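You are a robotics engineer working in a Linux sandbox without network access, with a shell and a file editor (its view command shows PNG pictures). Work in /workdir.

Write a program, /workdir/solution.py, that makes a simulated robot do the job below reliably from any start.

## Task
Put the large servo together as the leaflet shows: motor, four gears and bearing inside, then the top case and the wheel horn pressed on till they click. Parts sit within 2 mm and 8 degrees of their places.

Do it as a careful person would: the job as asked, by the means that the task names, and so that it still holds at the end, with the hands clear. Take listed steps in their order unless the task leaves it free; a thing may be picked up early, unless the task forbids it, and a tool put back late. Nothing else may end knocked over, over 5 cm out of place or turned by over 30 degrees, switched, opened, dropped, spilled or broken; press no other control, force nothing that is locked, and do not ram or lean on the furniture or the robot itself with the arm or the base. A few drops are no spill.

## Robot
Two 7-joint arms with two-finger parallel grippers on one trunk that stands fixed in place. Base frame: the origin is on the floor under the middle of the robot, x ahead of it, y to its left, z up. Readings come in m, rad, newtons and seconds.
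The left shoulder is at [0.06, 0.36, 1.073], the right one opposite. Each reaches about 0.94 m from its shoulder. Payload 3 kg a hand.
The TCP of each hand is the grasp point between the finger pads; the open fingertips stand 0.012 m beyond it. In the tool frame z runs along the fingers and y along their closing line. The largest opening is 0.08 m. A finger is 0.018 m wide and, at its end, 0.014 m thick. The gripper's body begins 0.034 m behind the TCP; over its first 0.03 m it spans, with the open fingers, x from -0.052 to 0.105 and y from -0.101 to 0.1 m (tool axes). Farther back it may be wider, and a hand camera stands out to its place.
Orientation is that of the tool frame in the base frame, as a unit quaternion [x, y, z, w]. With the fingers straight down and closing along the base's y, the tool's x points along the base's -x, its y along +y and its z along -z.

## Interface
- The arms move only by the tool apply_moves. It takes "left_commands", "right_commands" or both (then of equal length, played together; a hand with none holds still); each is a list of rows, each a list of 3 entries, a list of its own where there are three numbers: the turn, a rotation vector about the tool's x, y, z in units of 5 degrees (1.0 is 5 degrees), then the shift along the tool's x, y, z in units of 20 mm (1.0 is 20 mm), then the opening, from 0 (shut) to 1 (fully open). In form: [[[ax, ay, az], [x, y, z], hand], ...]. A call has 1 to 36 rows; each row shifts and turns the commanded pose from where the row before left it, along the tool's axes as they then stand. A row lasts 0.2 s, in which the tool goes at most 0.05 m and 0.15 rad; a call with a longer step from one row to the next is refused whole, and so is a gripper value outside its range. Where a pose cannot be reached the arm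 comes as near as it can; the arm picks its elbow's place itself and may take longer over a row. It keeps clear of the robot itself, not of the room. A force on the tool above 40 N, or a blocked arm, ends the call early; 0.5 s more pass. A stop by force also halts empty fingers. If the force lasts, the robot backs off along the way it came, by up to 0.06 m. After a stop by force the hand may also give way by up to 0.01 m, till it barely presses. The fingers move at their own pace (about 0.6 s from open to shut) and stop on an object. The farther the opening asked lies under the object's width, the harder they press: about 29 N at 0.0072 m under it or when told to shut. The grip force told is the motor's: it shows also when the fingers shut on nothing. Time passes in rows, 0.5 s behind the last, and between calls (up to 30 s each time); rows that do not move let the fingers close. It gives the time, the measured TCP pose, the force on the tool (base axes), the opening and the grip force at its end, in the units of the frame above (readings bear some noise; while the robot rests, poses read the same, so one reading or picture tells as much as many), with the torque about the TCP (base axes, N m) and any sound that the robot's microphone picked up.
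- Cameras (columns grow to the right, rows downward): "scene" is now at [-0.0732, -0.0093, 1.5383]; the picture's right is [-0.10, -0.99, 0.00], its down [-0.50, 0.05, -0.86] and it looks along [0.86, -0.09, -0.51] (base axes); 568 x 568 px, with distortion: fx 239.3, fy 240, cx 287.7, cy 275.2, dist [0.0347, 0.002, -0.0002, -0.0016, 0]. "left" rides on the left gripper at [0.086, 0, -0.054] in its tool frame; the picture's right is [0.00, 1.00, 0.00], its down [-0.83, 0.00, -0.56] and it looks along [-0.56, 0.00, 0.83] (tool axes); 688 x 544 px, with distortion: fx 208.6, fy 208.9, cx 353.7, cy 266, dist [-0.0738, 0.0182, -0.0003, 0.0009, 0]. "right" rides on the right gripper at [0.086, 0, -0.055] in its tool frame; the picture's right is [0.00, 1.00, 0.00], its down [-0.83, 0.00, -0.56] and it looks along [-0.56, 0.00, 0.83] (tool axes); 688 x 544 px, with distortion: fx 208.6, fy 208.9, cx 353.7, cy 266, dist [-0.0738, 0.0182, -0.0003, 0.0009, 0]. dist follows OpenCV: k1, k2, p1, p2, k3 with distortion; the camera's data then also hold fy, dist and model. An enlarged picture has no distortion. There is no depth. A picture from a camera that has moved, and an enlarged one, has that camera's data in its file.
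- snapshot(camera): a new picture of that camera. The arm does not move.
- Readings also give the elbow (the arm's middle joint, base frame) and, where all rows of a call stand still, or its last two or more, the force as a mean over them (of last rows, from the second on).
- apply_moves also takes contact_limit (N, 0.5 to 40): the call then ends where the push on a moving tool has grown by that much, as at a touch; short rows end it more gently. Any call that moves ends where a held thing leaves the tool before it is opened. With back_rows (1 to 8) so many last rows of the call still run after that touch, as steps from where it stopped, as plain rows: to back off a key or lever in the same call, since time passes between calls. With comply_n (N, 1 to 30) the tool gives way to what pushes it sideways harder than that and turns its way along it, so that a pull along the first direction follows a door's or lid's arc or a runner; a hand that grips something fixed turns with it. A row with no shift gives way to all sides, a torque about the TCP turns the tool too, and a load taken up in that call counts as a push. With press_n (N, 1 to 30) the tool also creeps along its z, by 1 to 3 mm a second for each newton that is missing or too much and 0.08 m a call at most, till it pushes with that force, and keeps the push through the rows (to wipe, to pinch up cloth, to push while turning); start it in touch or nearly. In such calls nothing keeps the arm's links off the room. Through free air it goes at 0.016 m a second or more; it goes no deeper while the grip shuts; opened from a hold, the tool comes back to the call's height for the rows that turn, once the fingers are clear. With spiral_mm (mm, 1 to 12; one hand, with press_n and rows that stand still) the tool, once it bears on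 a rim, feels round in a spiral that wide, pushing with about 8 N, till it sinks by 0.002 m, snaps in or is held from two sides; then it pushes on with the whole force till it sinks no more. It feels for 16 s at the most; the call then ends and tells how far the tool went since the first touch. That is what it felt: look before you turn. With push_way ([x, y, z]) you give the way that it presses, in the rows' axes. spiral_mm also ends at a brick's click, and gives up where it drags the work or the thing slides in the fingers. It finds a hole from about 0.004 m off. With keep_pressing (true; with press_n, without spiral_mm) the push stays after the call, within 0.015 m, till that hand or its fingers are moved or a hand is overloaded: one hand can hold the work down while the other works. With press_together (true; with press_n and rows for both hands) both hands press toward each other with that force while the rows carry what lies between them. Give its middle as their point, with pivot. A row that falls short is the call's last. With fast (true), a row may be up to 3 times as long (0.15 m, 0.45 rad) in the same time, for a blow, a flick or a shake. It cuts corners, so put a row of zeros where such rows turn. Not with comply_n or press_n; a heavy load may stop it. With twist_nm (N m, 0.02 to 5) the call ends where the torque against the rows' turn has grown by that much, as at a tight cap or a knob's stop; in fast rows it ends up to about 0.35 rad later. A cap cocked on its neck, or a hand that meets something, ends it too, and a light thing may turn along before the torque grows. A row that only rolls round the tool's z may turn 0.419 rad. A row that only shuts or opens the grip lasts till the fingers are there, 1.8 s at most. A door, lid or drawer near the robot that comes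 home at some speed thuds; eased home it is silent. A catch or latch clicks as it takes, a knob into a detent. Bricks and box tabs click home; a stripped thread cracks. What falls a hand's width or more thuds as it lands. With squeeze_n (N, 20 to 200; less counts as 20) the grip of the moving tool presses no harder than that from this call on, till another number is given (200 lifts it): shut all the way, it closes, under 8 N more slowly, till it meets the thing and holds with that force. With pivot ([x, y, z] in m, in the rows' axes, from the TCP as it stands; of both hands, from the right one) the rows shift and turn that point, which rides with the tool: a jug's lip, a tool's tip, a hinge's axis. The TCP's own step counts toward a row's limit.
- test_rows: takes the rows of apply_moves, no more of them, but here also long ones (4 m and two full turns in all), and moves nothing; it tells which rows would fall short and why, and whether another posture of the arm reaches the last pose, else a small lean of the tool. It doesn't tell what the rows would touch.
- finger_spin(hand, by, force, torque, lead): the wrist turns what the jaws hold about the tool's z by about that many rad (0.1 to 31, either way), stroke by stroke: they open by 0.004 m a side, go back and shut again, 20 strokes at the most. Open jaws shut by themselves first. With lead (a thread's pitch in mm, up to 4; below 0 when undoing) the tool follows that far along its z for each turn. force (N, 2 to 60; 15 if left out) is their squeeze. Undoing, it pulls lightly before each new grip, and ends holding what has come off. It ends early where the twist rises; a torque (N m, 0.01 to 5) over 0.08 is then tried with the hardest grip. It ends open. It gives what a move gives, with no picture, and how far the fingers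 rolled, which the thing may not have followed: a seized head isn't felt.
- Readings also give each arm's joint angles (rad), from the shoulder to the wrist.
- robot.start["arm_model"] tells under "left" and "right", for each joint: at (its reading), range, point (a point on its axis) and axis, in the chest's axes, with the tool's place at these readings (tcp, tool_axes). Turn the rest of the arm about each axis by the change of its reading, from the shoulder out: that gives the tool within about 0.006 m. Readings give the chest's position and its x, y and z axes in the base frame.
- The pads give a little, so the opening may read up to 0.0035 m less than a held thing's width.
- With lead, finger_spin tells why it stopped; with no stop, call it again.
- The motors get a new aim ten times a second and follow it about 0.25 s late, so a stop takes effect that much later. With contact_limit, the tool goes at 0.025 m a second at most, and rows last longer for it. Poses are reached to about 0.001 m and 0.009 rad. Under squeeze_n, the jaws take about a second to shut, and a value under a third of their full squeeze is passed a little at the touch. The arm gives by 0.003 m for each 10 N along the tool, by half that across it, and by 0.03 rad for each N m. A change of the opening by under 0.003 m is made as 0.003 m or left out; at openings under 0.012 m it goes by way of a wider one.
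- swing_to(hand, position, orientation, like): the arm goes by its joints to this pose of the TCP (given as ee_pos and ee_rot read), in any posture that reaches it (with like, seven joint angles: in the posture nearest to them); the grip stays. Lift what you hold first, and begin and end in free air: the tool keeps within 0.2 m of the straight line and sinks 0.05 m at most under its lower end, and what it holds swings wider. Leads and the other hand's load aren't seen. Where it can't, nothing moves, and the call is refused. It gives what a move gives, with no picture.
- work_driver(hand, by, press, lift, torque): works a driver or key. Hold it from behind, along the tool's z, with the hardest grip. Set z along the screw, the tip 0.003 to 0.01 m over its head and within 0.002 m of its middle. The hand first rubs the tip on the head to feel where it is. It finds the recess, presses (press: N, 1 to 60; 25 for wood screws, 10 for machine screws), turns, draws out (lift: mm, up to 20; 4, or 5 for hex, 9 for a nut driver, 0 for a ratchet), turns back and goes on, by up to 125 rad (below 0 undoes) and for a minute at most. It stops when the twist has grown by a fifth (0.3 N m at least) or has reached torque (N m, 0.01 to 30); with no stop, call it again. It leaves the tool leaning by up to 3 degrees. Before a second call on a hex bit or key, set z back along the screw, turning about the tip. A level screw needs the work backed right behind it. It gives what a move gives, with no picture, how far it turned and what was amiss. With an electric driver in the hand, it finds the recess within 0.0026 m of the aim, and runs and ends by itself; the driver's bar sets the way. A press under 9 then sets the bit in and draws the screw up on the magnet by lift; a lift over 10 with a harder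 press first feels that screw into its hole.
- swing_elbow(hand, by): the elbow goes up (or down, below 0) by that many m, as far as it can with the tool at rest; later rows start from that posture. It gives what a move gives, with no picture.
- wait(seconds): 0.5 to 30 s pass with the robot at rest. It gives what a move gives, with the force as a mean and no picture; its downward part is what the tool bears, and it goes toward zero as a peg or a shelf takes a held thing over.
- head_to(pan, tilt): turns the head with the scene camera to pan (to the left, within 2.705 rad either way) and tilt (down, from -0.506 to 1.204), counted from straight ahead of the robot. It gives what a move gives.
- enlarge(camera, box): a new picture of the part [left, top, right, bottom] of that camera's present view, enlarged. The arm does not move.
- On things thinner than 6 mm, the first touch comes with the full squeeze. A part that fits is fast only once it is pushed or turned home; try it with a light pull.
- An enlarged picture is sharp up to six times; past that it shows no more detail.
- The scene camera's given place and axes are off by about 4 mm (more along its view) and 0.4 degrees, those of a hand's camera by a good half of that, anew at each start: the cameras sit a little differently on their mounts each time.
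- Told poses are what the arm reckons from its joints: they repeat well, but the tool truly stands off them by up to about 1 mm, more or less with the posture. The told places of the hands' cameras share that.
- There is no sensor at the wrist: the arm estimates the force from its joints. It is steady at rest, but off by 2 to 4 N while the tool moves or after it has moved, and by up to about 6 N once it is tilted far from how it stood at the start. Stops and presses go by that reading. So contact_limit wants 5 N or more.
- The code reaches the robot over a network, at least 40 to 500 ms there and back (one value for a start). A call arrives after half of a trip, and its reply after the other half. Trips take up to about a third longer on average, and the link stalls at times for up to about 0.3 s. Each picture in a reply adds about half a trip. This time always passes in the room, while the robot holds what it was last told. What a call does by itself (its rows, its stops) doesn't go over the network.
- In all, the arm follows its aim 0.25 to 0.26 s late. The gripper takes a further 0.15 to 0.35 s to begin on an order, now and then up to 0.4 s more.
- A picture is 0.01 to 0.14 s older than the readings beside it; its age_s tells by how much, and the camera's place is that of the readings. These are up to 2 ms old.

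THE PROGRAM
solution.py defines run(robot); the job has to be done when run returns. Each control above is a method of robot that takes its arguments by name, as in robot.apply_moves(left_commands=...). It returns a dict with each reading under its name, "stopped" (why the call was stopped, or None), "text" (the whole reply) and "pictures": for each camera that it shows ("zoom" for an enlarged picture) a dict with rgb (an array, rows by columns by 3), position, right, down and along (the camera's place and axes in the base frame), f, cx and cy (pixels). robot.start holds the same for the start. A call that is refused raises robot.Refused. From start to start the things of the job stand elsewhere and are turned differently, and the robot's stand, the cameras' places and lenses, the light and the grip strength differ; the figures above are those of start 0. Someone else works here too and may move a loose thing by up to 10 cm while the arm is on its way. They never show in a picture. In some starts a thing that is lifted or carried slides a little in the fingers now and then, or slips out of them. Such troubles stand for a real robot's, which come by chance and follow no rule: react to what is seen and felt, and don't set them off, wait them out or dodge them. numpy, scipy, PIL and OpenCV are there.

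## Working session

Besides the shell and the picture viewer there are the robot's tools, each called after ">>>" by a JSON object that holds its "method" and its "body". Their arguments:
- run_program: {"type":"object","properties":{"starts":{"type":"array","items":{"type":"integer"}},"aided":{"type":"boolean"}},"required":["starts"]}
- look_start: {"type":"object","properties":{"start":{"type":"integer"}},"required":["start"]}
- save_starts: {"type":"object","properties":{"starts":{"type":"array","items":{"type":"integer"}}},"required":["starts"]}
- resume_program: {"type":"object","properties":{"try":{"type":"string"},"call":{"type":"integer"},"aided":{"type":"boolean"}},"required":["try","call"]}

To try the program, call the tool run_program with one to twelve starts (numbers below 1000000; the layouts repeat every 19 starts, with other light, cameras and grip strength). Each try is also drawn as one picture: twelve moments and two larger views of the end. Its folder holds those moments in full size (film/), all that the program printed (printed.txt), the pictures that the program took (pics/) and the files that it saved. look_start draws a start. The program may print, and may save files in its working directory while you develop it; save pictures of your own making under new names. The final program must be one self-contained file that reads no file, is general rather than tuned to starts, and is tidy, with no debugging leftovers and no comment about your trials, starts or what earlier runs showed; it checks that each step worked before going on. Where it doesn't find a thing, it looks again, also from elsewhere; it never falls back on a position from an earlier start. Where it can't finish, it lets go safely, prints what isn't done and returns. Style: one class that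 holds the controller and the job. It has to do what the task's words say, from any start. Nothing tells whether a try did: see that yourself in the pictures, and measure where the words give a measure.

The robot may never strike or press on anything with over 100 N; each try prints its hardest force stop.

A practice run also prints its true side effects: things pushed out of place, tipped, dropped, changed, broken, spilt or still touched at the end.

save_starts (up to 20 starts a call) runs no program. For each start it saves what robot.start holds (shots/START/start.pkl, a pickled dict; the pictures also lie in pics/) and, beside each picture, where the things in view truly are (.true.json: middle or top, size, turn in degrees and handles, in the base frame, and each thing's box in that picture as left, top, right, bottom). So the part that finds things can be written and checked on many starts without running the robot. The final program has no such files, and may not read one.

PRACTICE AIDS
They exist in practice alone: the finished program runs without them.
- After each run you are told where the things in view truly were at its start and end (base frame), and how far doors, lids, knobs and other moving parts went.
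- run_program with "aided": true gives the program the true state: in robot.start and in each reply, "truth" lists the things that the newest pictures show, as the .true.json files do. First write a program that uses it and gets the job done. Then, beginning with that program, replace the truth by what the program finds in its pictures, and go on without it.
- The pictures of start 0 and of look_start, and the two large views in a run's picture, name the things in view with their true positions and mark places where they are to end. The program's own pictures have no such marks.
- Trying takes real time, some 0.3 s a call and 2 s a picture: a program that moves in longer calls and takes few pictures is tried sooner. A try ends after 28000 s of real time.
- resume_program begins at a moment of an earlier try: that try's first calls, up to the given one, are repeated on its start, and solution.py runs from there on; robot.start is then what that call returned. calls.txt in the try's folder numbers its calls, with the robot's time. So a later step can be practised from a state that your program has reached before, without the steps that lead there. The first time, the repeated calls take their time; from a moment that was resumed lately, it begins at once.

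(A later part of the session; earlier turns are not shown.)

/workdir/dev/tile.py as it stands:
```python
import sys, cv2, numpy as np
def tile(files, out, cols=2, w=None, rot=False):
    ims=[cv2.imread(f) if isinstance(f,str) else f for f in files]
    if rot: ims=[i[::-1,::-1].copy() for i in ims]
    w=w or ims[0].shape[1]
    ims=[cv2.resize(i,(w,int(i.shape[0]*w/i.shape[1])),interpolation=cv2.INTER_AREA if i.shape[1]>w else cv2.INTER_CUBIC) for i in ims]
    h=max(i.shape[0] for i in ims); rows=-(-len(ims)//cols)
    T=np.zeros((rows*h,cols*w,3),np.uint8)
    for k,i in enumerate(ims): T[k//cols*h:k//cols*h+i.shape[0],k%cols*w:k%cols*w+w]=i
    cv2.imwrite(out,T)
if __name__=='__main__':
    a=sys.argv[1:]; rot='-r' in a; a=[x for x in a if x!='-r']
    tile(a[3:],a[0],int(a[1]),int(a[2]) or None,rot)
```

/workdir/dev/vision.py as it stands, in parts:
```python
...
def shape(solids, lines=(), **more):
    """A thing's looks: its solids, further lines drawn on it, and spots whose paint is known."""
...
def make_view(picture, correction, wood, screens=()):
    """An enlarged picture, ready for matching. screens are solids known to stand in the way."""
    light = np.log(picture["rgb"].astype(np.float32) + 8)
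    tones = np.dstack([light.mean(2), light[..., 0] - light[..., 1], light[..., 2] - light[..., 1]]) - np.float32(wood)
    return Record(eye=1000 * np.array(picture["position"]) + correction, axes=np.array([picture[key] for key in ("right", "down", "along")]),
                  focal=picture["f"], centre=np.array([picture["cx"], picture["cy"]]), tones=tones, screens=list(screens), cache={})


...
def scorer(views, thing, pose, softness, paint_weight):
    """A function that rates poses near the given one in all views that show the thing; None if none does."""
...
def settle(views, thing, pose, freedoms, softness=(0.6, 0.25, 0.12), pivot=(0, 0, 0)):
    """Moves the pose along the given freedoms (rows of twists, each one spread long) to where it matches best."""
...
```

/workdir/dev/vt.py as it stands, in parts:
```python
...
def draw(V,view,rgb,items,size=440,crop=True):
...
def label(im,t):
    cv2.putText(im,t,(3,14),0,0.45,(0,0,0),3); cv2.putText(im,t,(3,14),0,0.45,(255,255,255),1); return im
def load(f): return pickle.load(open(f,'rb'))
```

```bash
cd /workdir; cat dev/aided1.py; cat dev/vision.py; cat dev/vt.py; cat dev/show.py
```

```text
import pickle, time
TRUE = {'motor': 'servo motor', 'bearing': 'ball bearing', 'top case': 'servo top case', 'horn': 'wheel horn'}
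class Aided(ServoBuilder):
    n = 0
    def truth(self, cam='scene'):
        r = self.robot.snapshot(camera=cam)
        t = r['truth']; t = t['things'] if isinstance(t, dict) else t
        return {x['name']: x for x in t}
    def pose_of(self, t):
        return frame([t['centre'][0] * 1000, t['centre'][1] * 1000, t['foot_top_z'][0] * 1000], t['yaw'] + 90)
    def update(self, T):
        for n in PARTS:
            if n not in self.fitted and TRUE.get(n, n) in T:
                p = self.pose_of(T[TRUE.get(n, n)])
                if n in self.loose and np.linalg.norm(p[:2, 3] - self.loose[n][:2, 3]) > 3: print('  MOVED', n, self.loose[n][:3, 3].round(), p[:3, 3].round(), T[TRUE.get(n, n)]['tilt'], self.reading['t'])
                self.loose[n] = p
    def shot(self, arm, tag, point, size):
        pose = self.tool(arm); eye = place_points(pose, (86, 0, -54))
        d = (point - eye) @ pose[:3, :3]; x, y, z = d[1], -0.83 * d[0] - 0.56 * d[2], -0.56 * d[0] + 0.83 * d[2]
        u, v, h = 353.7 + 208 * x / z, 266 + 208 * y / z, max(45, 208 * size / z)
        r = self.robot.enlarge(camera=arm, box=[int(u - h), int(v - h), int(u + h), int(v + h)])
        t = r['truth']; t = t['things'] if isinstance(t, dict) else t
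        T = {x['name']: x for x in t}
        self.n += 1
        pickle.dump(dict(pic=r['pictures']['zoom'], tool=pose, arm=arm, opening=self.reading[arm + '_opening'] * 1000, truth=T, fitted=list(self.fitted), case=self.case, loose=self.loose), open(f'{self.n:03d}_{tag}.pkl', 'wb'))
        return T
    def inhand(self, arm, name, T, tag):
        t = T.get(TRUE.get(name, name))
        if t is None: print('  ', tag, 'unseen'); return None
        c = place_points(np.linalg.inv(self.tool(arm)), np.array(t['centre']) * 1000)
        self.log.append(f"{tag} {c.round(1)} tilt {t['tilt']} o {self.reading[arm + '_opening'] * 1000:.1f}")
        return c
    def shift(self, name, plan, target, final):
        arm, part = plan.arm, PARTS[name]; self.log = []
        size = 50 if name == 'top case' else 25; key = name.split()[0]
        self.park(ARMS[arm == 'left'])
        self.opening[arm] = part.width + 16
        src = self.loose[name]
        if not self.travel(arm, self.raised(plan.pick, 45), 880): print('  travel', self.reading['text'].splitlines()[0][:200])
        for h in (15, 0):
            ok = self.move(arm, self.raised(plan.pick, h), contact_limit=8) if h < 15 else self.move(arm, self.raised(plan.pick, h))
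            if not ok: print('  down', self.reading['text'].splitlines()[0][:200])
        T = self.shot(arm, f'{key}_pre0', src[:3, 3] + 12 * UP, size); self.update(T)
        if np.linalg.norm(self.loose[name][:2, 3] - src[:2, 3]) > 3 or TRUE.get(name, name) not in T:
            print('  gone', name, self.reading['t']); self.move(arm, self.raised(plan.pick, 60)); return False
        self.grip(arm, 0); t0 = self.reading['t']
        hold = np.linalg.inv(self.tool(arm)) @ src
        P = lambda: (self.tool(arm) @ hold)[:3, 3]
        c0 = self.inhand(arm, name, T, 'grip')
        def lost(w):
            print('  LOST', name, round(self.reading['t'] - t0, 1), self.reading['stopped'][:60], self.heard, 'part at', P().round(), 'from', src[:3, 3].round()); self.move(arm, self.raised(self.stance[arm], 40)); self.robot.wait(seconds=2)
            T = self.truth(arm); t = T.get(TRUE.get(name, name)); print('    ', t and (t['centre'], t['tilt'])); raise SystemExit
        self.heard = ''
        if not self.move(arm, *self.carry_path(arm, name, hold, plan.put), step=20): return lost('carry')
        c1 = self.inhand(arm, name, self.shot(arm, f'{key}_above', P() + 12 * UP, size), 'above')
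        put = plan.put.copy()
        if c0 is not None and c1 is not None and np.linalg.norm(c1 - c0) > 2.2:
            print('  SLID', name, self.log); put[:3] -= self.tool(arm)[:3, :3] @ (c1 - c0)
        if final:
            pass
        self.heard = ''
        drop = part.let_go * final
        self.move(arm, self.raised(put, drop - 2), step=3, contact_limit=10)
        if 'left the tool' in str(self.reading['stopped']): lost('down')
        left = self.tool(arm)[2, 3] - put[2] - drop
        if final and name in ('top case', 'horn') and left < 3.5:
            for i in range(8):
                self.move(arm, self.raised(self.stance[arm], -2.5), rest=1)
                if 'snap' in self.heard: break
            self.move(arm, self.measured_stance(arm, self.stance[arm][3]))
        if left > 2.5 or (final and name in ('top case', 'horn') and 'snap' not in self.heard): print(f'  {name} short by {left:.1f}', self.heard)
        self.grip(arm, part.width + 6)
        self.move(arm, self.raised(self.stance[arm], 45 + 10 * (name == 'top case')), step=10)
        if final: self.fitted.append(name); self.loose.pop(name)
        return True
    def run(self):
        self.stance = self.stance
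        for arm in ARMS:
            self.park(ARMS[arm == 'left'])
            self.travel(arm, np.array([700, 100 * SIDE[arm], 1000, 0, 0.]), 1000)
            for o in (30, 80):
                self.grip(arm, o); self.shot(arm, f'fingers{o}', self.tool(arm)[:3, 3], 40 if o == 80 else 24)
            T = self.truth(arm)
            if 'lower servo case' in T: self.case = frame(np.r_[np.array(T['lower servo case']['centre'][:2]) * 1000, 786])
            self.update(T)
            for y in (-200, 0, 200): self.shot(arm, 'survey', np.array([740, y, 760.]), 160)
        for name in PARTS:
            for attempt in range(4):
                t0 = time.process_time()
                plan, target, final = self.plan(name, self.loose[name], self.seat(name), PARTS[name].let_go), self.seat(name), True
                if plan is None or plan.cost > 25:
                    p2, t2 = self.plan_by_way_of_board(name)
                    if p2: plan, target, final = p2, t2, False
                if plan is None: print('no plan', name); return
                if not final: print(name, plan.arm, f'{plan.cost:.0f}', plan.pick[3:].round(), plan.put[3].round(), final, f'{time.process_time() - t0:.1f}s')
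                if self.shift(name, plan, target, final) and final: break
                self.park(plan.arm); self.update(self.truth())
            else: print('gave up', name); return
        for arm in ARMS: self.park(arm)

def run(robot):
    try: Aided(robot).run()
    except SystemExit: pass
import itertools
from types import SimpleNamespace as Record

import cv2
import numpy as np
from scipy.spatial.transform import Rotation

UP = np.array([0.0, 0.0, 1.0])
# Hues as (log red/green, log blue/green), counted from the hue of the board's wood.
HUES = {"wood": (0, 0), "grey": (-0.19, 0.31), "brass": (0.06, -0.55), "red": (0.9, 0.24), "orange": (0.42, -0.05), "blue": (-0.55, 0.8), "teal": (-1.1, 0.35)}
PAINTS = ("wood", "grey", "brass", "red", "orange", "blue", "teal", "black")


def frame(position=(0, 0, 0), yaw=0.0, rotation=None):
    pose = np.eye(4)
    pose[:3, :3] = (Rotation.from_euler("z", yaw, degrees=True) if rotation is None else rotation).as_matrix()
    pose[:3, 3] = position
    return pose


def place_points(pose, points):
    return np.asarray(points, float) @ pose[:3, :3].T + pose[:3, 3]


def yaw_of(pose):
    return np.degrees(np.arctan2(pose[1, 0] - pose[0, 1], pose[0, 0] + pose[1, 1]))


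def tilt_of(pose):
    return np.degrees(np.arccos(np.clip(pose[2, 2], -1, 1)))


def wrap(angle, period=360.0):
    return (angle + period / 2) % period - period / 2


def unit(vectors):
    return vectors / (np.linalg.norm(vectors, axis=-1, keepdims=True) + 1e-9)


def drum(radius, low, high, paint=None, at=(0, 0), edges="tsb"):
    """An upright cylinder; edges says whether its top rim, sides and bottom rim show as edges."""
    return Record(at=np.array([*at, 0.0]), half=np.zeros(2), radius=radius, low=low, high=high, paint=paint, edges=edges)


def block(half, low, high, paint=None, at=(0, 0), edges="tsb"):
    return Record(at=np.array([*at, 0.0]), half=np.array(half, float), radius=0.0, low=low, high=high, paint=paint, edges=edges)


def ring(radius, height, at=(0, 0)):
    turn = np.linspace(0, 2 * np.pi, int(max(8, 2.5 * radius)) + 1)
    return np.c_[at[0] + radius * np.cos(turn), at[1] + radius * np.sin(turn), np.full(len(turn), height)]


def strokes(line, length=3.0):
    """Cuts a polyline into short strokes: an array of (start, end) pairs."""
    line = np.asarray(line, float)
    runs = [np.linspace(a, b, int(np.linalg.norm(b - a) / length) + 2) for a, b in zip(line, line[1:])]
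    return np.concatenate([np.stack([run[:-1], run[1:]], 1) for run in runs])


def rim(solid, height):
    if solid.radius:
        return ring(solid.radius, height, solid.at[:2])
    return solid.at + np.c_[solid.half * [(1, 1), (-1, 1), (-1, -1), (1, -1), (1, 1)], np.full(5, height)]


def edges_of(solid, eye):
    """The strokes of a solid's edges as seen from eye, hidden ones included."""
    lines = [rim(solid, height) for key, height in (("t", solid.high), ("b", solid.low)) if key in solid.edges]
    if "s" in solid.edges:
        corners = rim(solid, 0)[:4]
        if solid.radius:
            to_eye = (eye - solid.at)[:2]
            turns = np.arctan2(to_eye[1], to_eye[0]) + np.array([1, -1]) * np.arccos(min(1, solid.radius / np.linalg.norm(to_eye)))
            corners = solid.at + solid.radius * np.c_[np.cos(turns), np.sin(turns), np.zeros(2)]
        lines += [[corner + solid.low * UP, corner + solid.high * UP] for corner in corners]
    return [strokes(line, 3.0 if solid.radius else 5.0) for line in lines]


def sight_blocked(points, eye, solids, shrink=0.25):
    """Which of the points are hidden from eye by the (pose, solid) pairs."""
    hidden = np.zeros(len(points), bool)
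    for pose, solid in solids:
        start = (points - pose[:3, 3]) @ pose[:3, :3] - solid.at
        way = (eye - points) @ pose[:3, :3] + 1e-9
        half = solid.half + solid.radius - shrink
        one, other = (np.r_[-half, solid.low + shrink] - start) / way, (np.r_[half, solid.high - shrink] - start) / way
        enter, leave = np.minimum(one, other).max(1), np.maximum(one, other).min(1)
        if solid.radius:
            square = (way[:, :2] ** 2).sum(1)
            middle = -(start * way)[:, :2].sum(1) / square
            chord = np.sqrt(np.maximum(middle ** 2 - ((start[:, :2] ** 2).sum(1) - half[0] ** 2) / square, 0))
            enter, leave = np.maximum(enter, middle - chord), np.minimum(leave, middle + chord)
        hidden |= np.maximum(enter, 0) < np.minimum(leave, 1)
    return hidden


def solid_distance(points, pose, solid, any_height=False):
    local = (points - pose[:3, 3]) @ pose[:3, :3] - solid.at
    dx, dy = abs(local[..., 0]) - solid.half[0], abs(local[..., 1]) - solid.half[1]
    flat = np.hypot(np.maximum(dx, 0), np.maximum(dy, 0)) + np.minimum(np.maximum(dx, dy), 0) - solid.radius
    if any_height:
        return flat
    tall = np.maximum(solid.low - local[..., 2], local[..., 2] - solid.high)
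    return np.hypot(np.maximum(flat, 0), np.maximum(tall, 0)) + np.minimum(np.maximum(flat, tall), 0)


def surface_points(solid, step):
    """Points on a solid's top, bottom and sides."""
    reach = solid.half + solid.radius
    grid = np.array(list(itertools.product(*(np.linspace(-r, r, int(2 * r / step) + 4)[1:-1] for r in reach), [0.0])))
    grid = solid.at + (grid[np.linalg.norm(grid, axis=1) < 0.9 * solid.radius] if solid.radius else grid)
    heights = np.linspace(solid.low, solid.high, int((solid.high - solid.low) / step) + 3)[1:-1]
    return grid + solid.high * UP, grid + solid.low * UP, np.vstack([strokes(rim(solid, height), step).mean(1) for height in heights])


def shape(solids, lines=(), **more):
    """A thing's looks: its solids, further lines drawn on it, and spots whose paint is known."""
    spots, paints = [np.zeros((0, 3))], []
    for solid in solids:
        if solid.paint:
            top, bottom, side = surface_points(solid, max(2.5, (solid.half + solid.radius).max() / 5))
            spots.append(np.vstack([top, bottom] if solid.paint == "grey" else [top, bottom, side]))
            paints += [PAINTS.index(solid.paint)] * len(spots[-1])
    return Record(solids=solids, marks=[strokes(line) for line in lines], spots=np.vstack(spots), paints=np.array(paints, int), **more)


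def make_view(picture, correction, wood, screens=()):
    """An enlarged picture, ready for matching. screens are solids known to stand in the way."""
    light = np.log(picture["rgb"].astype(np.float32) + 8)
    tones = np.dstack([light.mean(2), light[..., 0] - light[..., 1], light[..., 2] - light[..., 1]]) - np.float32(wood)
    return Record(eye=1000 * np.array(picture["position"]) + correction, axes=np.array([picture[key] for key in ("right", "down", "along")]),
                  focal=picture["f"], centre=np.array([picture["cx"], picture["cy"]]), tones=tones, screens=list(screens), cache={})


def project(view, points):
    local = (points - view.eye) @ view.axes.T
    return view.centre + view.focal * local[..., :2] / np.maximum(local[..., 2:], 1)


def in_picture(view, pixels):
    return ((pixels > 2) & (pixels < np.array(view.tones.shape[1::-1]) - 3)).all(-1)


def sample(image, pixels):
    return cv2.remap(image, np.float32(pixels), None, cv2.INTER_LINEAR, borderMode=cv2.BORDER_REPLICATE)


def blurred(view, sigma):
    if sigma not in view.cache:
        view.cache[sigma] = cv2.GaussianBlur(view.tones, (0, 0), sigma)
    return view.cache[sigma]


def paint_maps(view):
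    """For each paint, how much each pixel looks like it."""
    if "paints" not in view.cache:
        tones = blurred(view, 1.0)
        gaps = np.stack([np.hypot(tones[..., 1] - hue[0], tones[..., 2] - hue[1]) for hue in HUES.values()])
        shares = np.exp((gaps.min(0) - gaps) / 0.06)
        shares /= shares.sum(0)
        view.cache["paints"] = np.concatenate([shares, shares[1:2] * np.clip((-0.25 - tones[..., 0]) / 0.25, 0, 1)]).astype(np.float32)
    return view.cache["paints"]


def seen_of(view, thing, pose):
    """The strokes and spots of a thing that show in a view, in the thing's own frame."""
    eye = place_points(np.linalg.inv(pose), view.eye)
    lines = np.concatenate(thing.marks + [part for solid in thing.solids for part in edges_of(solid, eye)])
    points = place_points(pose, np.vstack([lines.mean(1), thing.spots]))
    shows = ~sight_blocked(points, view.eye, [(pose, solid) for solid in thing.solids] + view.screens)
    inside = in_picture(view, project(view, points))
    keep, count = shows & inside, len(lines)
    return Record(lines=lines[keep[:count]], spots=thing.spots[keep[count:]], paints=thing.paints[keep[count:]])


def likeness(view, seen, poses, softness):
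    """For many poses at once: how strong the edges along the seen strokes are, and how well the paints agree."""
    def pixels(points):
        return project(view, np.einsum("mij,nj->mni", poses[:, :3, :3], points, optimize=True) + poses[:, None, :3, 3])

    scale = view.focal / max(20, (poses[:, :3, 3].mean(0) - view.eye) @ view.axes[2])
    sigma = max(1.0, round(2 * softness * scale) / 2)
    start, end = np.float32(pixels(seen.lines[:, 0])), np.float32(pixels(seen.lines[:, 1]))
    way = (end - start).mean(0)
    across = np.float32(unit(way)[:, ::-1] * [sigma, -sigma])
    tones = blurred(view, sigma)
    step = sum(sample(tones, point + across) - sample(tones, point - across) for point in (start + share * (end - start) for share in (0.17, 0.5, 0.83))) / 3
    strength = np.sqrt(step ** 2 @ np.float32([1, 2, 2]))
    weights = np.minimum(np.linalg.norm(way, axis=1) / scale, 3)
    edges = (strength / (strength + 0.12)) @ weights / weights.sum()
    paints = [sample(paint_maps(view)[paint], pixels(seen.spots[seen.paints == paint])).mean(1) for paint in np.unique(seen.paints)]
    return edges, np.mean(paints, 0) if paints else np.ones(len(poses))


def varied(pose, twists, pivot):
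    """The pose shifted (first three columns, mm) and turned about a point of its own (last three, degrees), in base axes."""
    poses = np.tile(pose, (len(twists), 1, 1))
    turns, middle = Rotation.from_rotvec(twists[:, 3:], degrees=True), place_points(pose, pivot)
    poses[:, :3, :3] = turns.as_matrix() @ pose[:3, :3]
    poses[:, :3, 3] = middle + turns.apply(pose[:3, 3] - middle) + twists[:, :3]
    return poses


def scorer(views, thing, pose, softness, paint_weight):
    """A function that rates poses near the given one in all views that show the thing; None if none does."""
    seen = [(view, seen_of(view, thing, pose)) for view in views]
    seen = [(view, part) for view, part in seen if len(part.lines) >= 6]

    def score(poses):
        marks = [likeness(view, part, poses, softness) for view, part in seen]
        return np.average([edges + paint_weight * paints for edges, paints in marks], 0, [len(part.lines) for _, part in seen])
    return score if seen else None


def settle(views, thing, pose, freedoms, softness=(0.6, 0.25, 0.12), pivot=(0, 0, 0)):
    """Moves the pose along the given freedoms (rows of twists, each one spread long) to where it matches best."""
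    random, freedoms = np.random.default_rng(0), np.array(freedoms, float)
    mean, spread = np.zeros(len(freedoms)), np.eye(len(freedoms))
    found = pose
    for soft in softness:
        score = scorer(views, thing, found, soft, 0.5 * soft)
        if score is None:
            return pose
        for _ in range(6):
            trials = mean + random.standard_normal((60 * len(mean), len(mean))) @ spread.T
            marks = score(varied(pose, trials @ freedoms, pivot)) - 0.002 * (trials ** 2).sum(1)
            best = trials[np.argsort(marks)[-8 * len(mean):]]
            away = best - best.mean(0)
            mean, spread = best.mean(0), np.linalg.cholesky(1.5 * away.T @ away / len(best) + 1e-6 * np.eye(len(mean)))
        found = varied(pose, mean[None] @ freedoms, pivot)[0]
        spread = 2 * spread + 0.1 * np.eye(len(mean))
    return found
import sys,pickle,glob; sys.path.insert(0,'/workdir/dev')
from tile import tile
import numpy as np, cv2
np.set_printoptions(precision=2,suppress=True,linewidth=170)
def draw(V,view,rgb,items,size=440,crop=True):
    im=rgb[...,::-1].astype(float); im=(255*(im/np.percentile(im,99.5)).clip(0,1)**0.8).astype(np.uint8)
    L=[V.project(view,V.place_points(pose,V.seen_of(view,th,pose).lines)) for th,pose in items]
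    U=np.vstack(L).reshape(-1,2) if crop else np.array([[0,0],[688,541]])
    if len(U)==0: U=np.array([[0,0],[688,541]])
    m=(U.min(0)+U.max(0))/2; s=size/((U.max(0)-U.min(0)).max()*(1.12 if crop else 1)+6)
    M=np.array([[-s,0,size/2+s*m[0]],[0,-s,size/2+s*m[1]]]); big=cv2.warpAffine(im,M,(size,size),flags=cv2.INTER_CUBIC)
    for k,l in enumerate(L):
        for a,b in l@M[:,:2].T+M[:,2]:
            a,b=a+.25*(b-a),b-.25*(b-a)
            cv2.line(big,tuple(int(x*16) for x in a),tuple(int(x*16) for x in b),[(0,255,0),(255,255,0),(255,0,255)][k%3],1,cv2.LINE_AA,4)
    return big
def label(im,t):
    cv2.putText(im,t,(3,14),0,0.45,(0,0,0),3); cv2.putText(im,t,(3,14),0,0.45,(255,255,255),1); return im
def load(f): return pickle.load(open(f,'rb'))
import sys,pickle,glob; sys.path.insert(0,'/workdir/dev')
from tile import tile
import cv2,numpy as np
a=sys.argv[1:]; ims=[]
for f in a[2:]:
    d=pickle.load(open(f,'rb')); im=d['pic']['rgb'][::-1,::-1,::-1].copy()
    cv2.putText(im,f.split('/')[-2][4:]+' '+f.split('/')[-1][:-4],(5,30),0,1,(0,255,0),2); ims.append(im)
tile(ims,'/tmp/a.png',int(a[0]),int(a[1]))
```

```bash
cd /workdir; ls runs; ls runs/011_start3 runs/011_start3/* | head -70; cat dev/tile.py; ls runs/010_start1 | head -100
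```

```text
002_start0
003_start0
004_start0
005_start0
006_start0
007_start0
008_start0
009_start0
010_start1
010_start2
011_start10
011_start11
011_start2
011_start3
011_start4
011_start5
011_start6
011_start7
011_start8
011_start9
runs/011_start3/001_fingers30.pkl
runs/011_start3/002_fingers80.pkl
runs/011_start3/003_survey.pkl
runs/011_start3/004_survey.pkl
runs/011_start3/005_survey.pkl
runs/011_start3/006_fingers30.pkl
runs/011_start3/007_fingers80.pkl
runs/011_start3/008_survey.pkl
runs/011_start3/009_survey.pkl
runs/011_start3/010_survey.pkl
runs/011_start3/011_motor_pre0.pkl
runs/011_start3/012_motor_above.pkl
runs/011_start3/013_nylon_pre0.pkl
runs/011_start3/014_nylon_above.pkl
runs/011_start3/015_brass_pre0.pkl
runs/011_start3/016_brass_above.pkl
runs/011_start3/017_alloy_pre0.pkl
runs/011_start3/018_alloy_above.pkl
runs/011_start3/019_output_pre0.pkl
runs/011_start3/020_output_above.pkl
runs/011_start3/021_bearing_pre0.pkl
runs/011_start3/022_bearing_above.pkl
runs/011_start3/023_top_pre0.pkl
runs/011_start3/024_top_above.pkl
runs/011_start3/025_horn_pre0.pkl
runs/011_start3/026_horn_above.pkl
runs/011_start3/calls.txt
runs/011_start3/film.png
runs/011_start3/printed.txt
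runs/011_start3/solution.py

runs/011_start3:
001_fingers30.pkl
002_fingers80.pkl
003_survey.pkl
004_survey.pkl
005_survey.pkl
006_fingers30.pkl
007_fingers80.pkl
008_survey.pkl
009_survey.pkl
010_survey.pkl
011_motor_pre0.pkl
012_motor_above.pkl
013_nylon_pre0.pkl
014_nylon_above.pkl
015_brass_pre0.pkl
016_brass_above.pkl
017_alloy_pre0.pkl
018_alloy_above.pkl
019_output_pre0.pkl
020_output_above.pkl
021_bearing_pre0.pkl
022_bearing_above.pkl
023_top_pre0.pkl
024_top_above.pkl
025_horn_pre0.pkl
026_horn_above.pkl
calls.txt
film
film.png
pics
printed.txt
solution.py

runs/011_start3/film:
00_0s.png
01_18s.png
02_32s.png
03_50s.png
import sys, cv2, numpy as np
def tile(files, out, cols=2, w=None, rot=False):
    ims=[cv2.imread(f) if isinstance(f,str) else f for f in files]
    if rot: ims=[i[::-1,::-1].copy() for i in ims]
    w=w or ims[0].shape[1]
    ims=[cv2.resize(i,(w,int(i.shape[0]*w/i.shape[1])),interpolation=cv2.INTER_AREA if i.shape[1]>w else cv2.INTER_CUBIC) for i in ims]
    h=max(i.shape[0] for i in ims); rows=-(-len(ims)//cols)
    T=np.zeros((rows*h,cols*w,3),np.uint8)
    for k,i in enumerate(ims): T[k//cols*h:k//cols*h+i.shape[0],k%cols*w:k%cols*w+w]=i
    cv2.imwrite(out,T)
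if __name__=='__main__':
    a=sys.argv[1:]; rot='-r' in a; a=[x for x in a if x!='-r']
    tile(a[3:],a[0],int(a[1]),int(a[2]) or None,rot)
001_fingers30.pkl
002_fingers80.pkl
003_survey.pkl
004_survey.pkl
005_survey.pkl
006_fingers30.pkl
007_fingers80.pkl
008_survey.pkl
009_survey.pkl
010_survey.pkl
011_motor_pre45.pkl
012_motor_pre15.pkl
013_motor_pre0.pkl
014_motor_grip.pkl
015_motor_lift.pkl
016_motor_above.pkl
017_motor_case.pkl
018_motor_done.pkl
019_nylon_pre45.pkl
020_nylon_pre15.pkl
021_nylon_pre0.pkl
022_nylon_grip.pkl
023_nylon_lift.pkl
024_nylon_above.pkl
025_nylon_case.pkl
026_nylon_done.pkl
027_brass_pre45.pkl
028_brass_pre15.pkl
029_brass_pre0.pkl
030_brass_grip.pkl
031_brass_lift.pkl
032_brass_above.pkl
033_brass_case.pkl
034_brass_done.pkl
035_alloy_pre45.pkl
036_alloy_pre15.pkl
037_alloy_pre0.pkl
038_alloy_grip.pkl
039_alloy_lift.pkl
040_alloy_above.pkl
041_alloy_case.pkl
042_alloy_done.pkl
043_output_pre45.pkl
044_output_pre15.pkl
045_output_pre0.pkl
046_output_grip.pkl
047_output_lift.pkl
048_output_above.pkl
049_output_case.pkl
050_output_done.pkl
051_bearing_pre45.pkl
052_bearing_pre15.pkl
053_bearing_pre0.pkl
054_bearing_grip.pkl
055_bearing_lift.pkl
056_bearing_above.pkl
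057_bearing_case.pkl
058_bearing_done.pkl
059_top_pre45.pkl
060_top_pre15.pkl
061_top_pre0.pkl
062_top_grip.pkl
063_top_lift.pkl
064_top_above.pkl
065_top_done.pkl
066_top_pre45.pkl
067_top_pre15.pkl
068_top_pre0.pkl
069_top_grip.pkl
070_top_lift.pkl
071_top_above.pkl
072_top_case.pkl
073_top_done.pkl
074_horn_pre45.pkl
075_horn_pre15.pkl
076_horn_pre0.pkl
077_horn_grip.pkl
078_horn_lift.pkl
079_horn_above.pkl
080_horn_case.pkl
081_horn_done.pkl
calls.txt
film
film.png
pics
printed.txt
solution.py
```

View /workdir/start0/pics/000_scene.png

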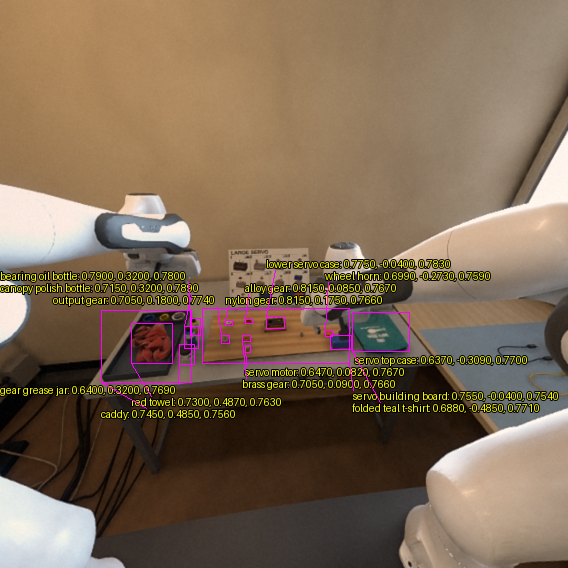

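```bash
cd /workdir; python dev/show.py 4 440 runs/011_start3/00[1-9]*.pkl runs/011_start3/01[0-6]*.pkl
```

```text
(no output)
```

View /tmp/a.png

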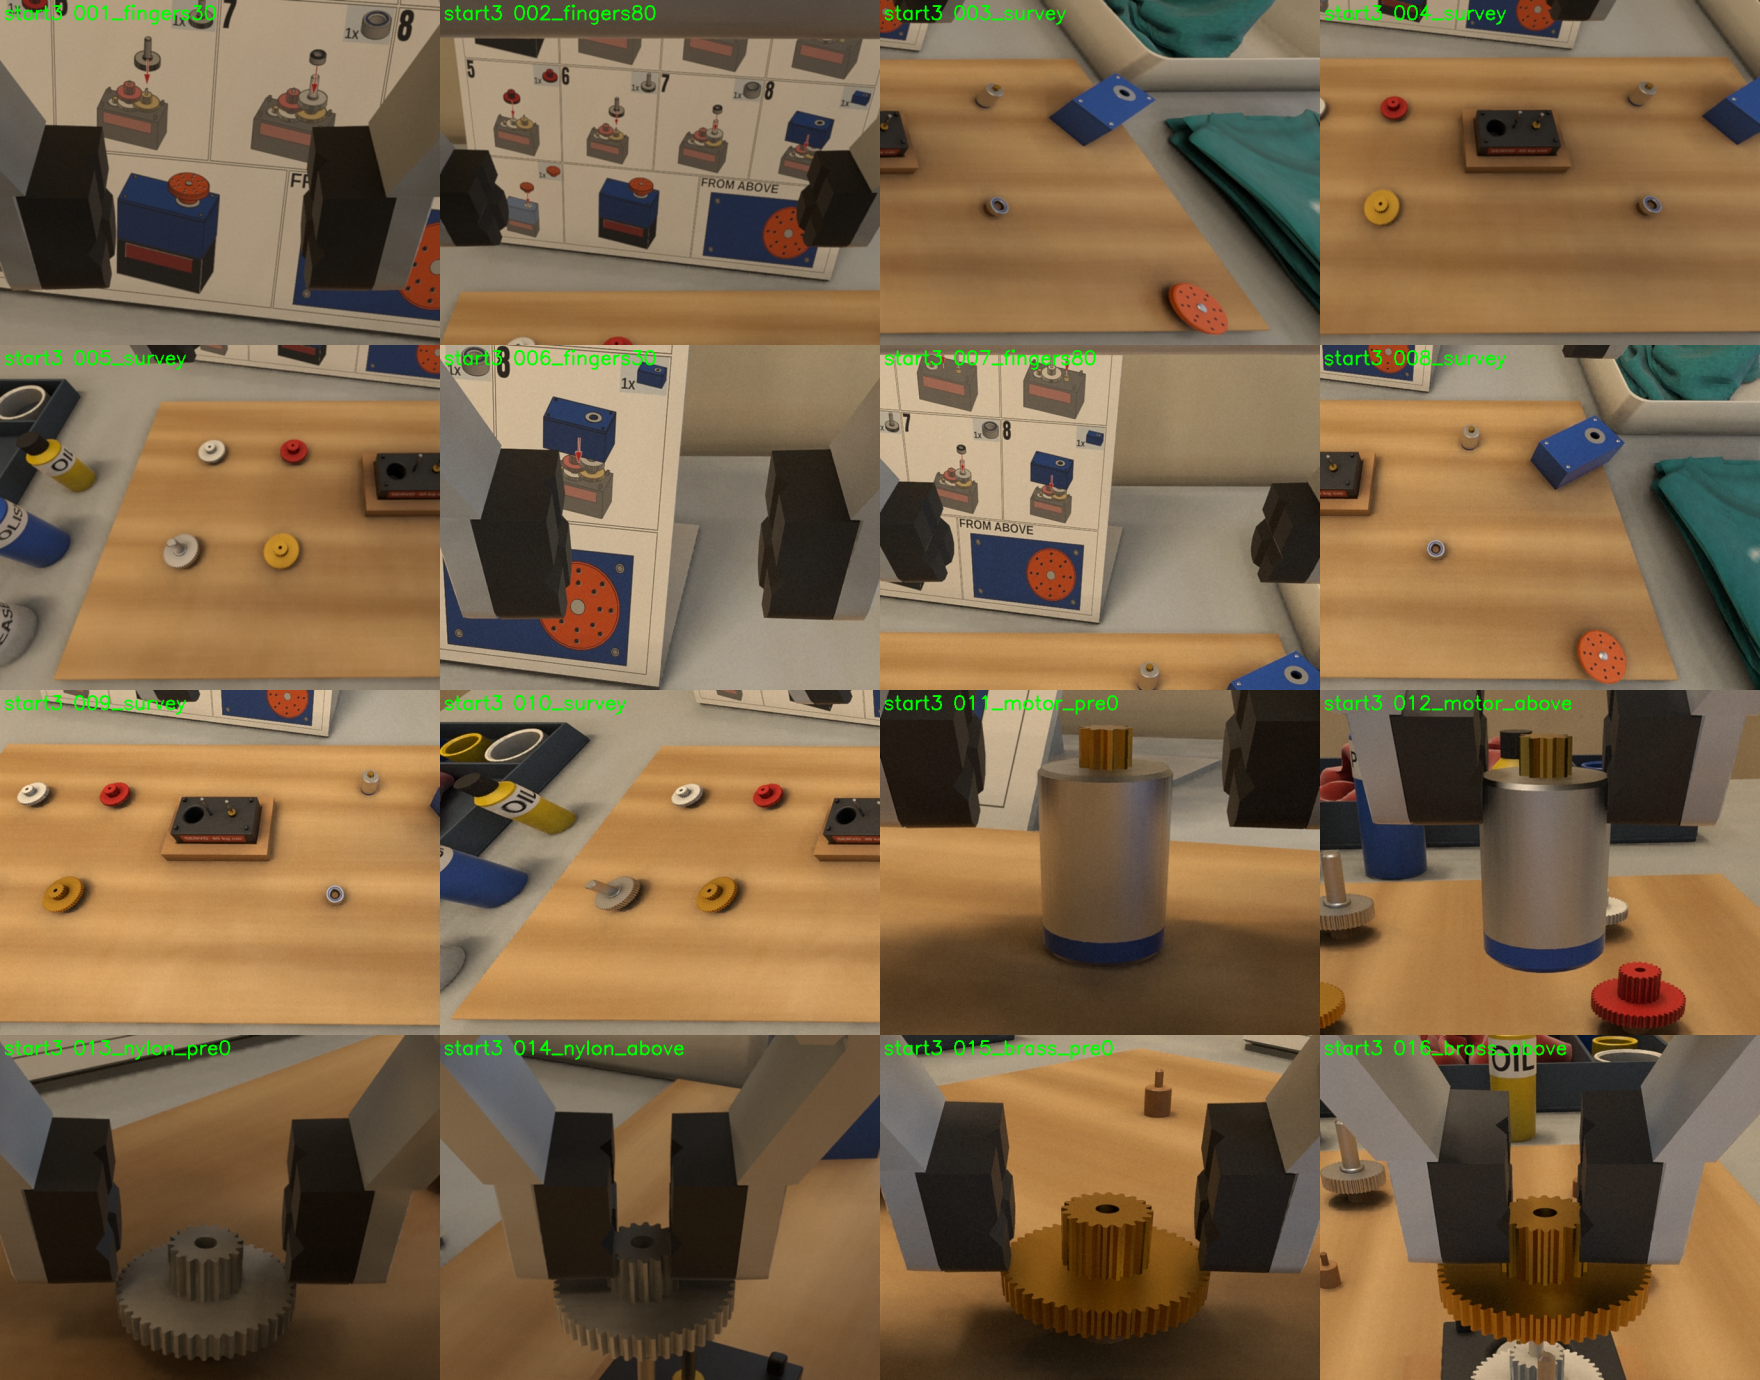

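```bash
cd /workdir/dev; cat > t1.py <<'EOF'
from vt import *
import vision as V, time
def finger_shape(opening,P):
    h=opening/2
    A0=(-8.75,0.3,P[0]); A=(-8.75,P[1],P[0]); C2=(8.75,P[2],P[3]); C=(8.75,P[4],P[3]); D=(P[5],P[6],P[7]); E=(P[5],1,P[7])
    L=[[A0,A,C2],[(8.75,2,P[3]),(8.75,14,P[3])],[C,D,E]]
    L=[np.array(l)+[0,h,0] for l in L]
    return V.shape([],L+[l*[1,-1,1] for l in L])
P=[-5.5,8.6,7.6,-5.5,10,7,10.4,11.3]
if __name__=='__main__':
  ims=[]
  for s in range(2,12):
    for f in sorted(glob.glob(f'../runs/011_start{s}/*fingers*.pkl')):
        d=load(f); v=V.make_view(d['pic'],np.zeros(3),(0,0,0)); th=finger_shape(d['opening'],P)
        t0=time.time()
        fr=np.c_[2.5*d['tool'][:3,:3].T,np.zeros((3,3))]
        p=V.settle([v],th,d['tool'],fr,softness=(1.0,0.4,0.15))
        c=(d['tool'][:3,3]-p[:3,3])@d['tool'][:3,:3]
        print(s,d['arm'],round(d['opening'],2),c,round(time.time()-t0,2),V.scorer([v],th,p,0.15,0)(p[None]))
        if s<5: ims.append(label(draw(V,v,d['pic']['rgb'],[(th,p)],580),f[8:]))
  tile(ims,'/tmp/a.png',3)
EOF
python t1.py
```

```text
2 left 29.8 [ 2.21 -1.66 -4.64] 0.1 [0.65]
2 left 79.9 [ 1.29 -1.54 -4.01] 0.05 [0.69]
2 right 30.2 [ 3.39  4.16 -1.39] 0.07 [0.66]
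2 right 80.0 [ 2.39  4.37 -0.95] 0.05 [0.67]
3 left 30.2 [-0.92 -0.88 -1.51] 0.07 [0.66]
3 left 79.7 [-2.04 -0.9  -0.9 ] 0.04 [0.71]
3 right 29.8 [-0.7   1.31  1.93] 0.05 [0.65]
3 right 79.9 [-2.04  1.46  2.69] 0.04 [0.68]
4 left 30.1 [-1.01  0.85 -1.01] 0.07 [0.66]
4 left 80.0 [-2.11  0.98 -0.3 ] 0.04 [0.7]
4 right 30.4 [2.02 2.6  0.34] 0.07 [0.63]
4 right 80.0 [0.69 2.71 1.17] 0.04 [0.69]
5 left 30.4 [-2.83  0.27  2.72] 0.07 [0.66]
5 left 79.9 [-4.15  0.23  3.41] 0.03 [0.72]
5 right 29.7 [ 2.54 -2.18 -1.12] 0.07 [0.65]
5 right 79.9 [ 1.21 -2.2  -0.42] 0.04 [0.73]
6 left 30.3 [ 1.57 -0.38 -0.02] 0.07 [0.63]
6 left 79.9 [ 0.24 -0.52  0.78] 0.03 [0.7]
6 right 30.3 [-0.32 -1.3   0.22] 0.07 [0.64]
6 right 79.9 [-1.11 -0.96  0.69] 0.04 [0.71]
7 left 30.1 [ 1.7  -1.67 -2.43] 0.05 [0.65]
7 left 79.4 [ 0.55 -1.68 -1.75] 0.05 [0.69]
7 right 29.7 [0.3  0.2  0.45] 0.07 [0.61]
7 right 79.4 [-0.98  0.25  1.28] 0.04 [0.67]
8 left 30.2 [-0.33 -0.72 -4.76] 0.07 [0.66]
8 left 80.0 [-1.11 -0.64 -4.34] 0.05 [0.7]
8 right 29.9 [ 1.44 -1.12  1.27] 0.05 [0.65]
8 right 80.0 [ 0.16 -0.91  1.97] 0.03 [0.69]
9 left 29.8 [-0.04 -0.48  1.65] 0.05 [0.66]
9 left 79.8 [-1.28 -0.53  2.3 ] 0.03 [0.72]
9 right 30.4 [ 0.9   0.1  -0.75] 0.07 [0.64]
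9 right 80.0 [-0.4   0.1  -0.08] 0.04 [0.68]
10 left 29.9 [-2.46  0.8   0.28] 0.07 [0.65]
10 left 80.0 [-3.79  0.87  1.05] 0.03 [0.72]
10 right 29.7 [ 1.11  2.42 -0.87] 0.07 [0.64]
10 right 80.0 [ 0.05  2.45 -0.27] 0.03 [0.65]
11 left 29.8 [-2.28 -1.39  0.68] 0.05 [0.65]
11 left 79.7 [-3.34 -1.42  1.31] 0.03 [0.72]
11 right 29.5 [-2.18 -1.05  2.23] 0.07 [0.62]
11 right 80.0 [-3.16 -1.02  2.72] 0.03 [0.65]
```

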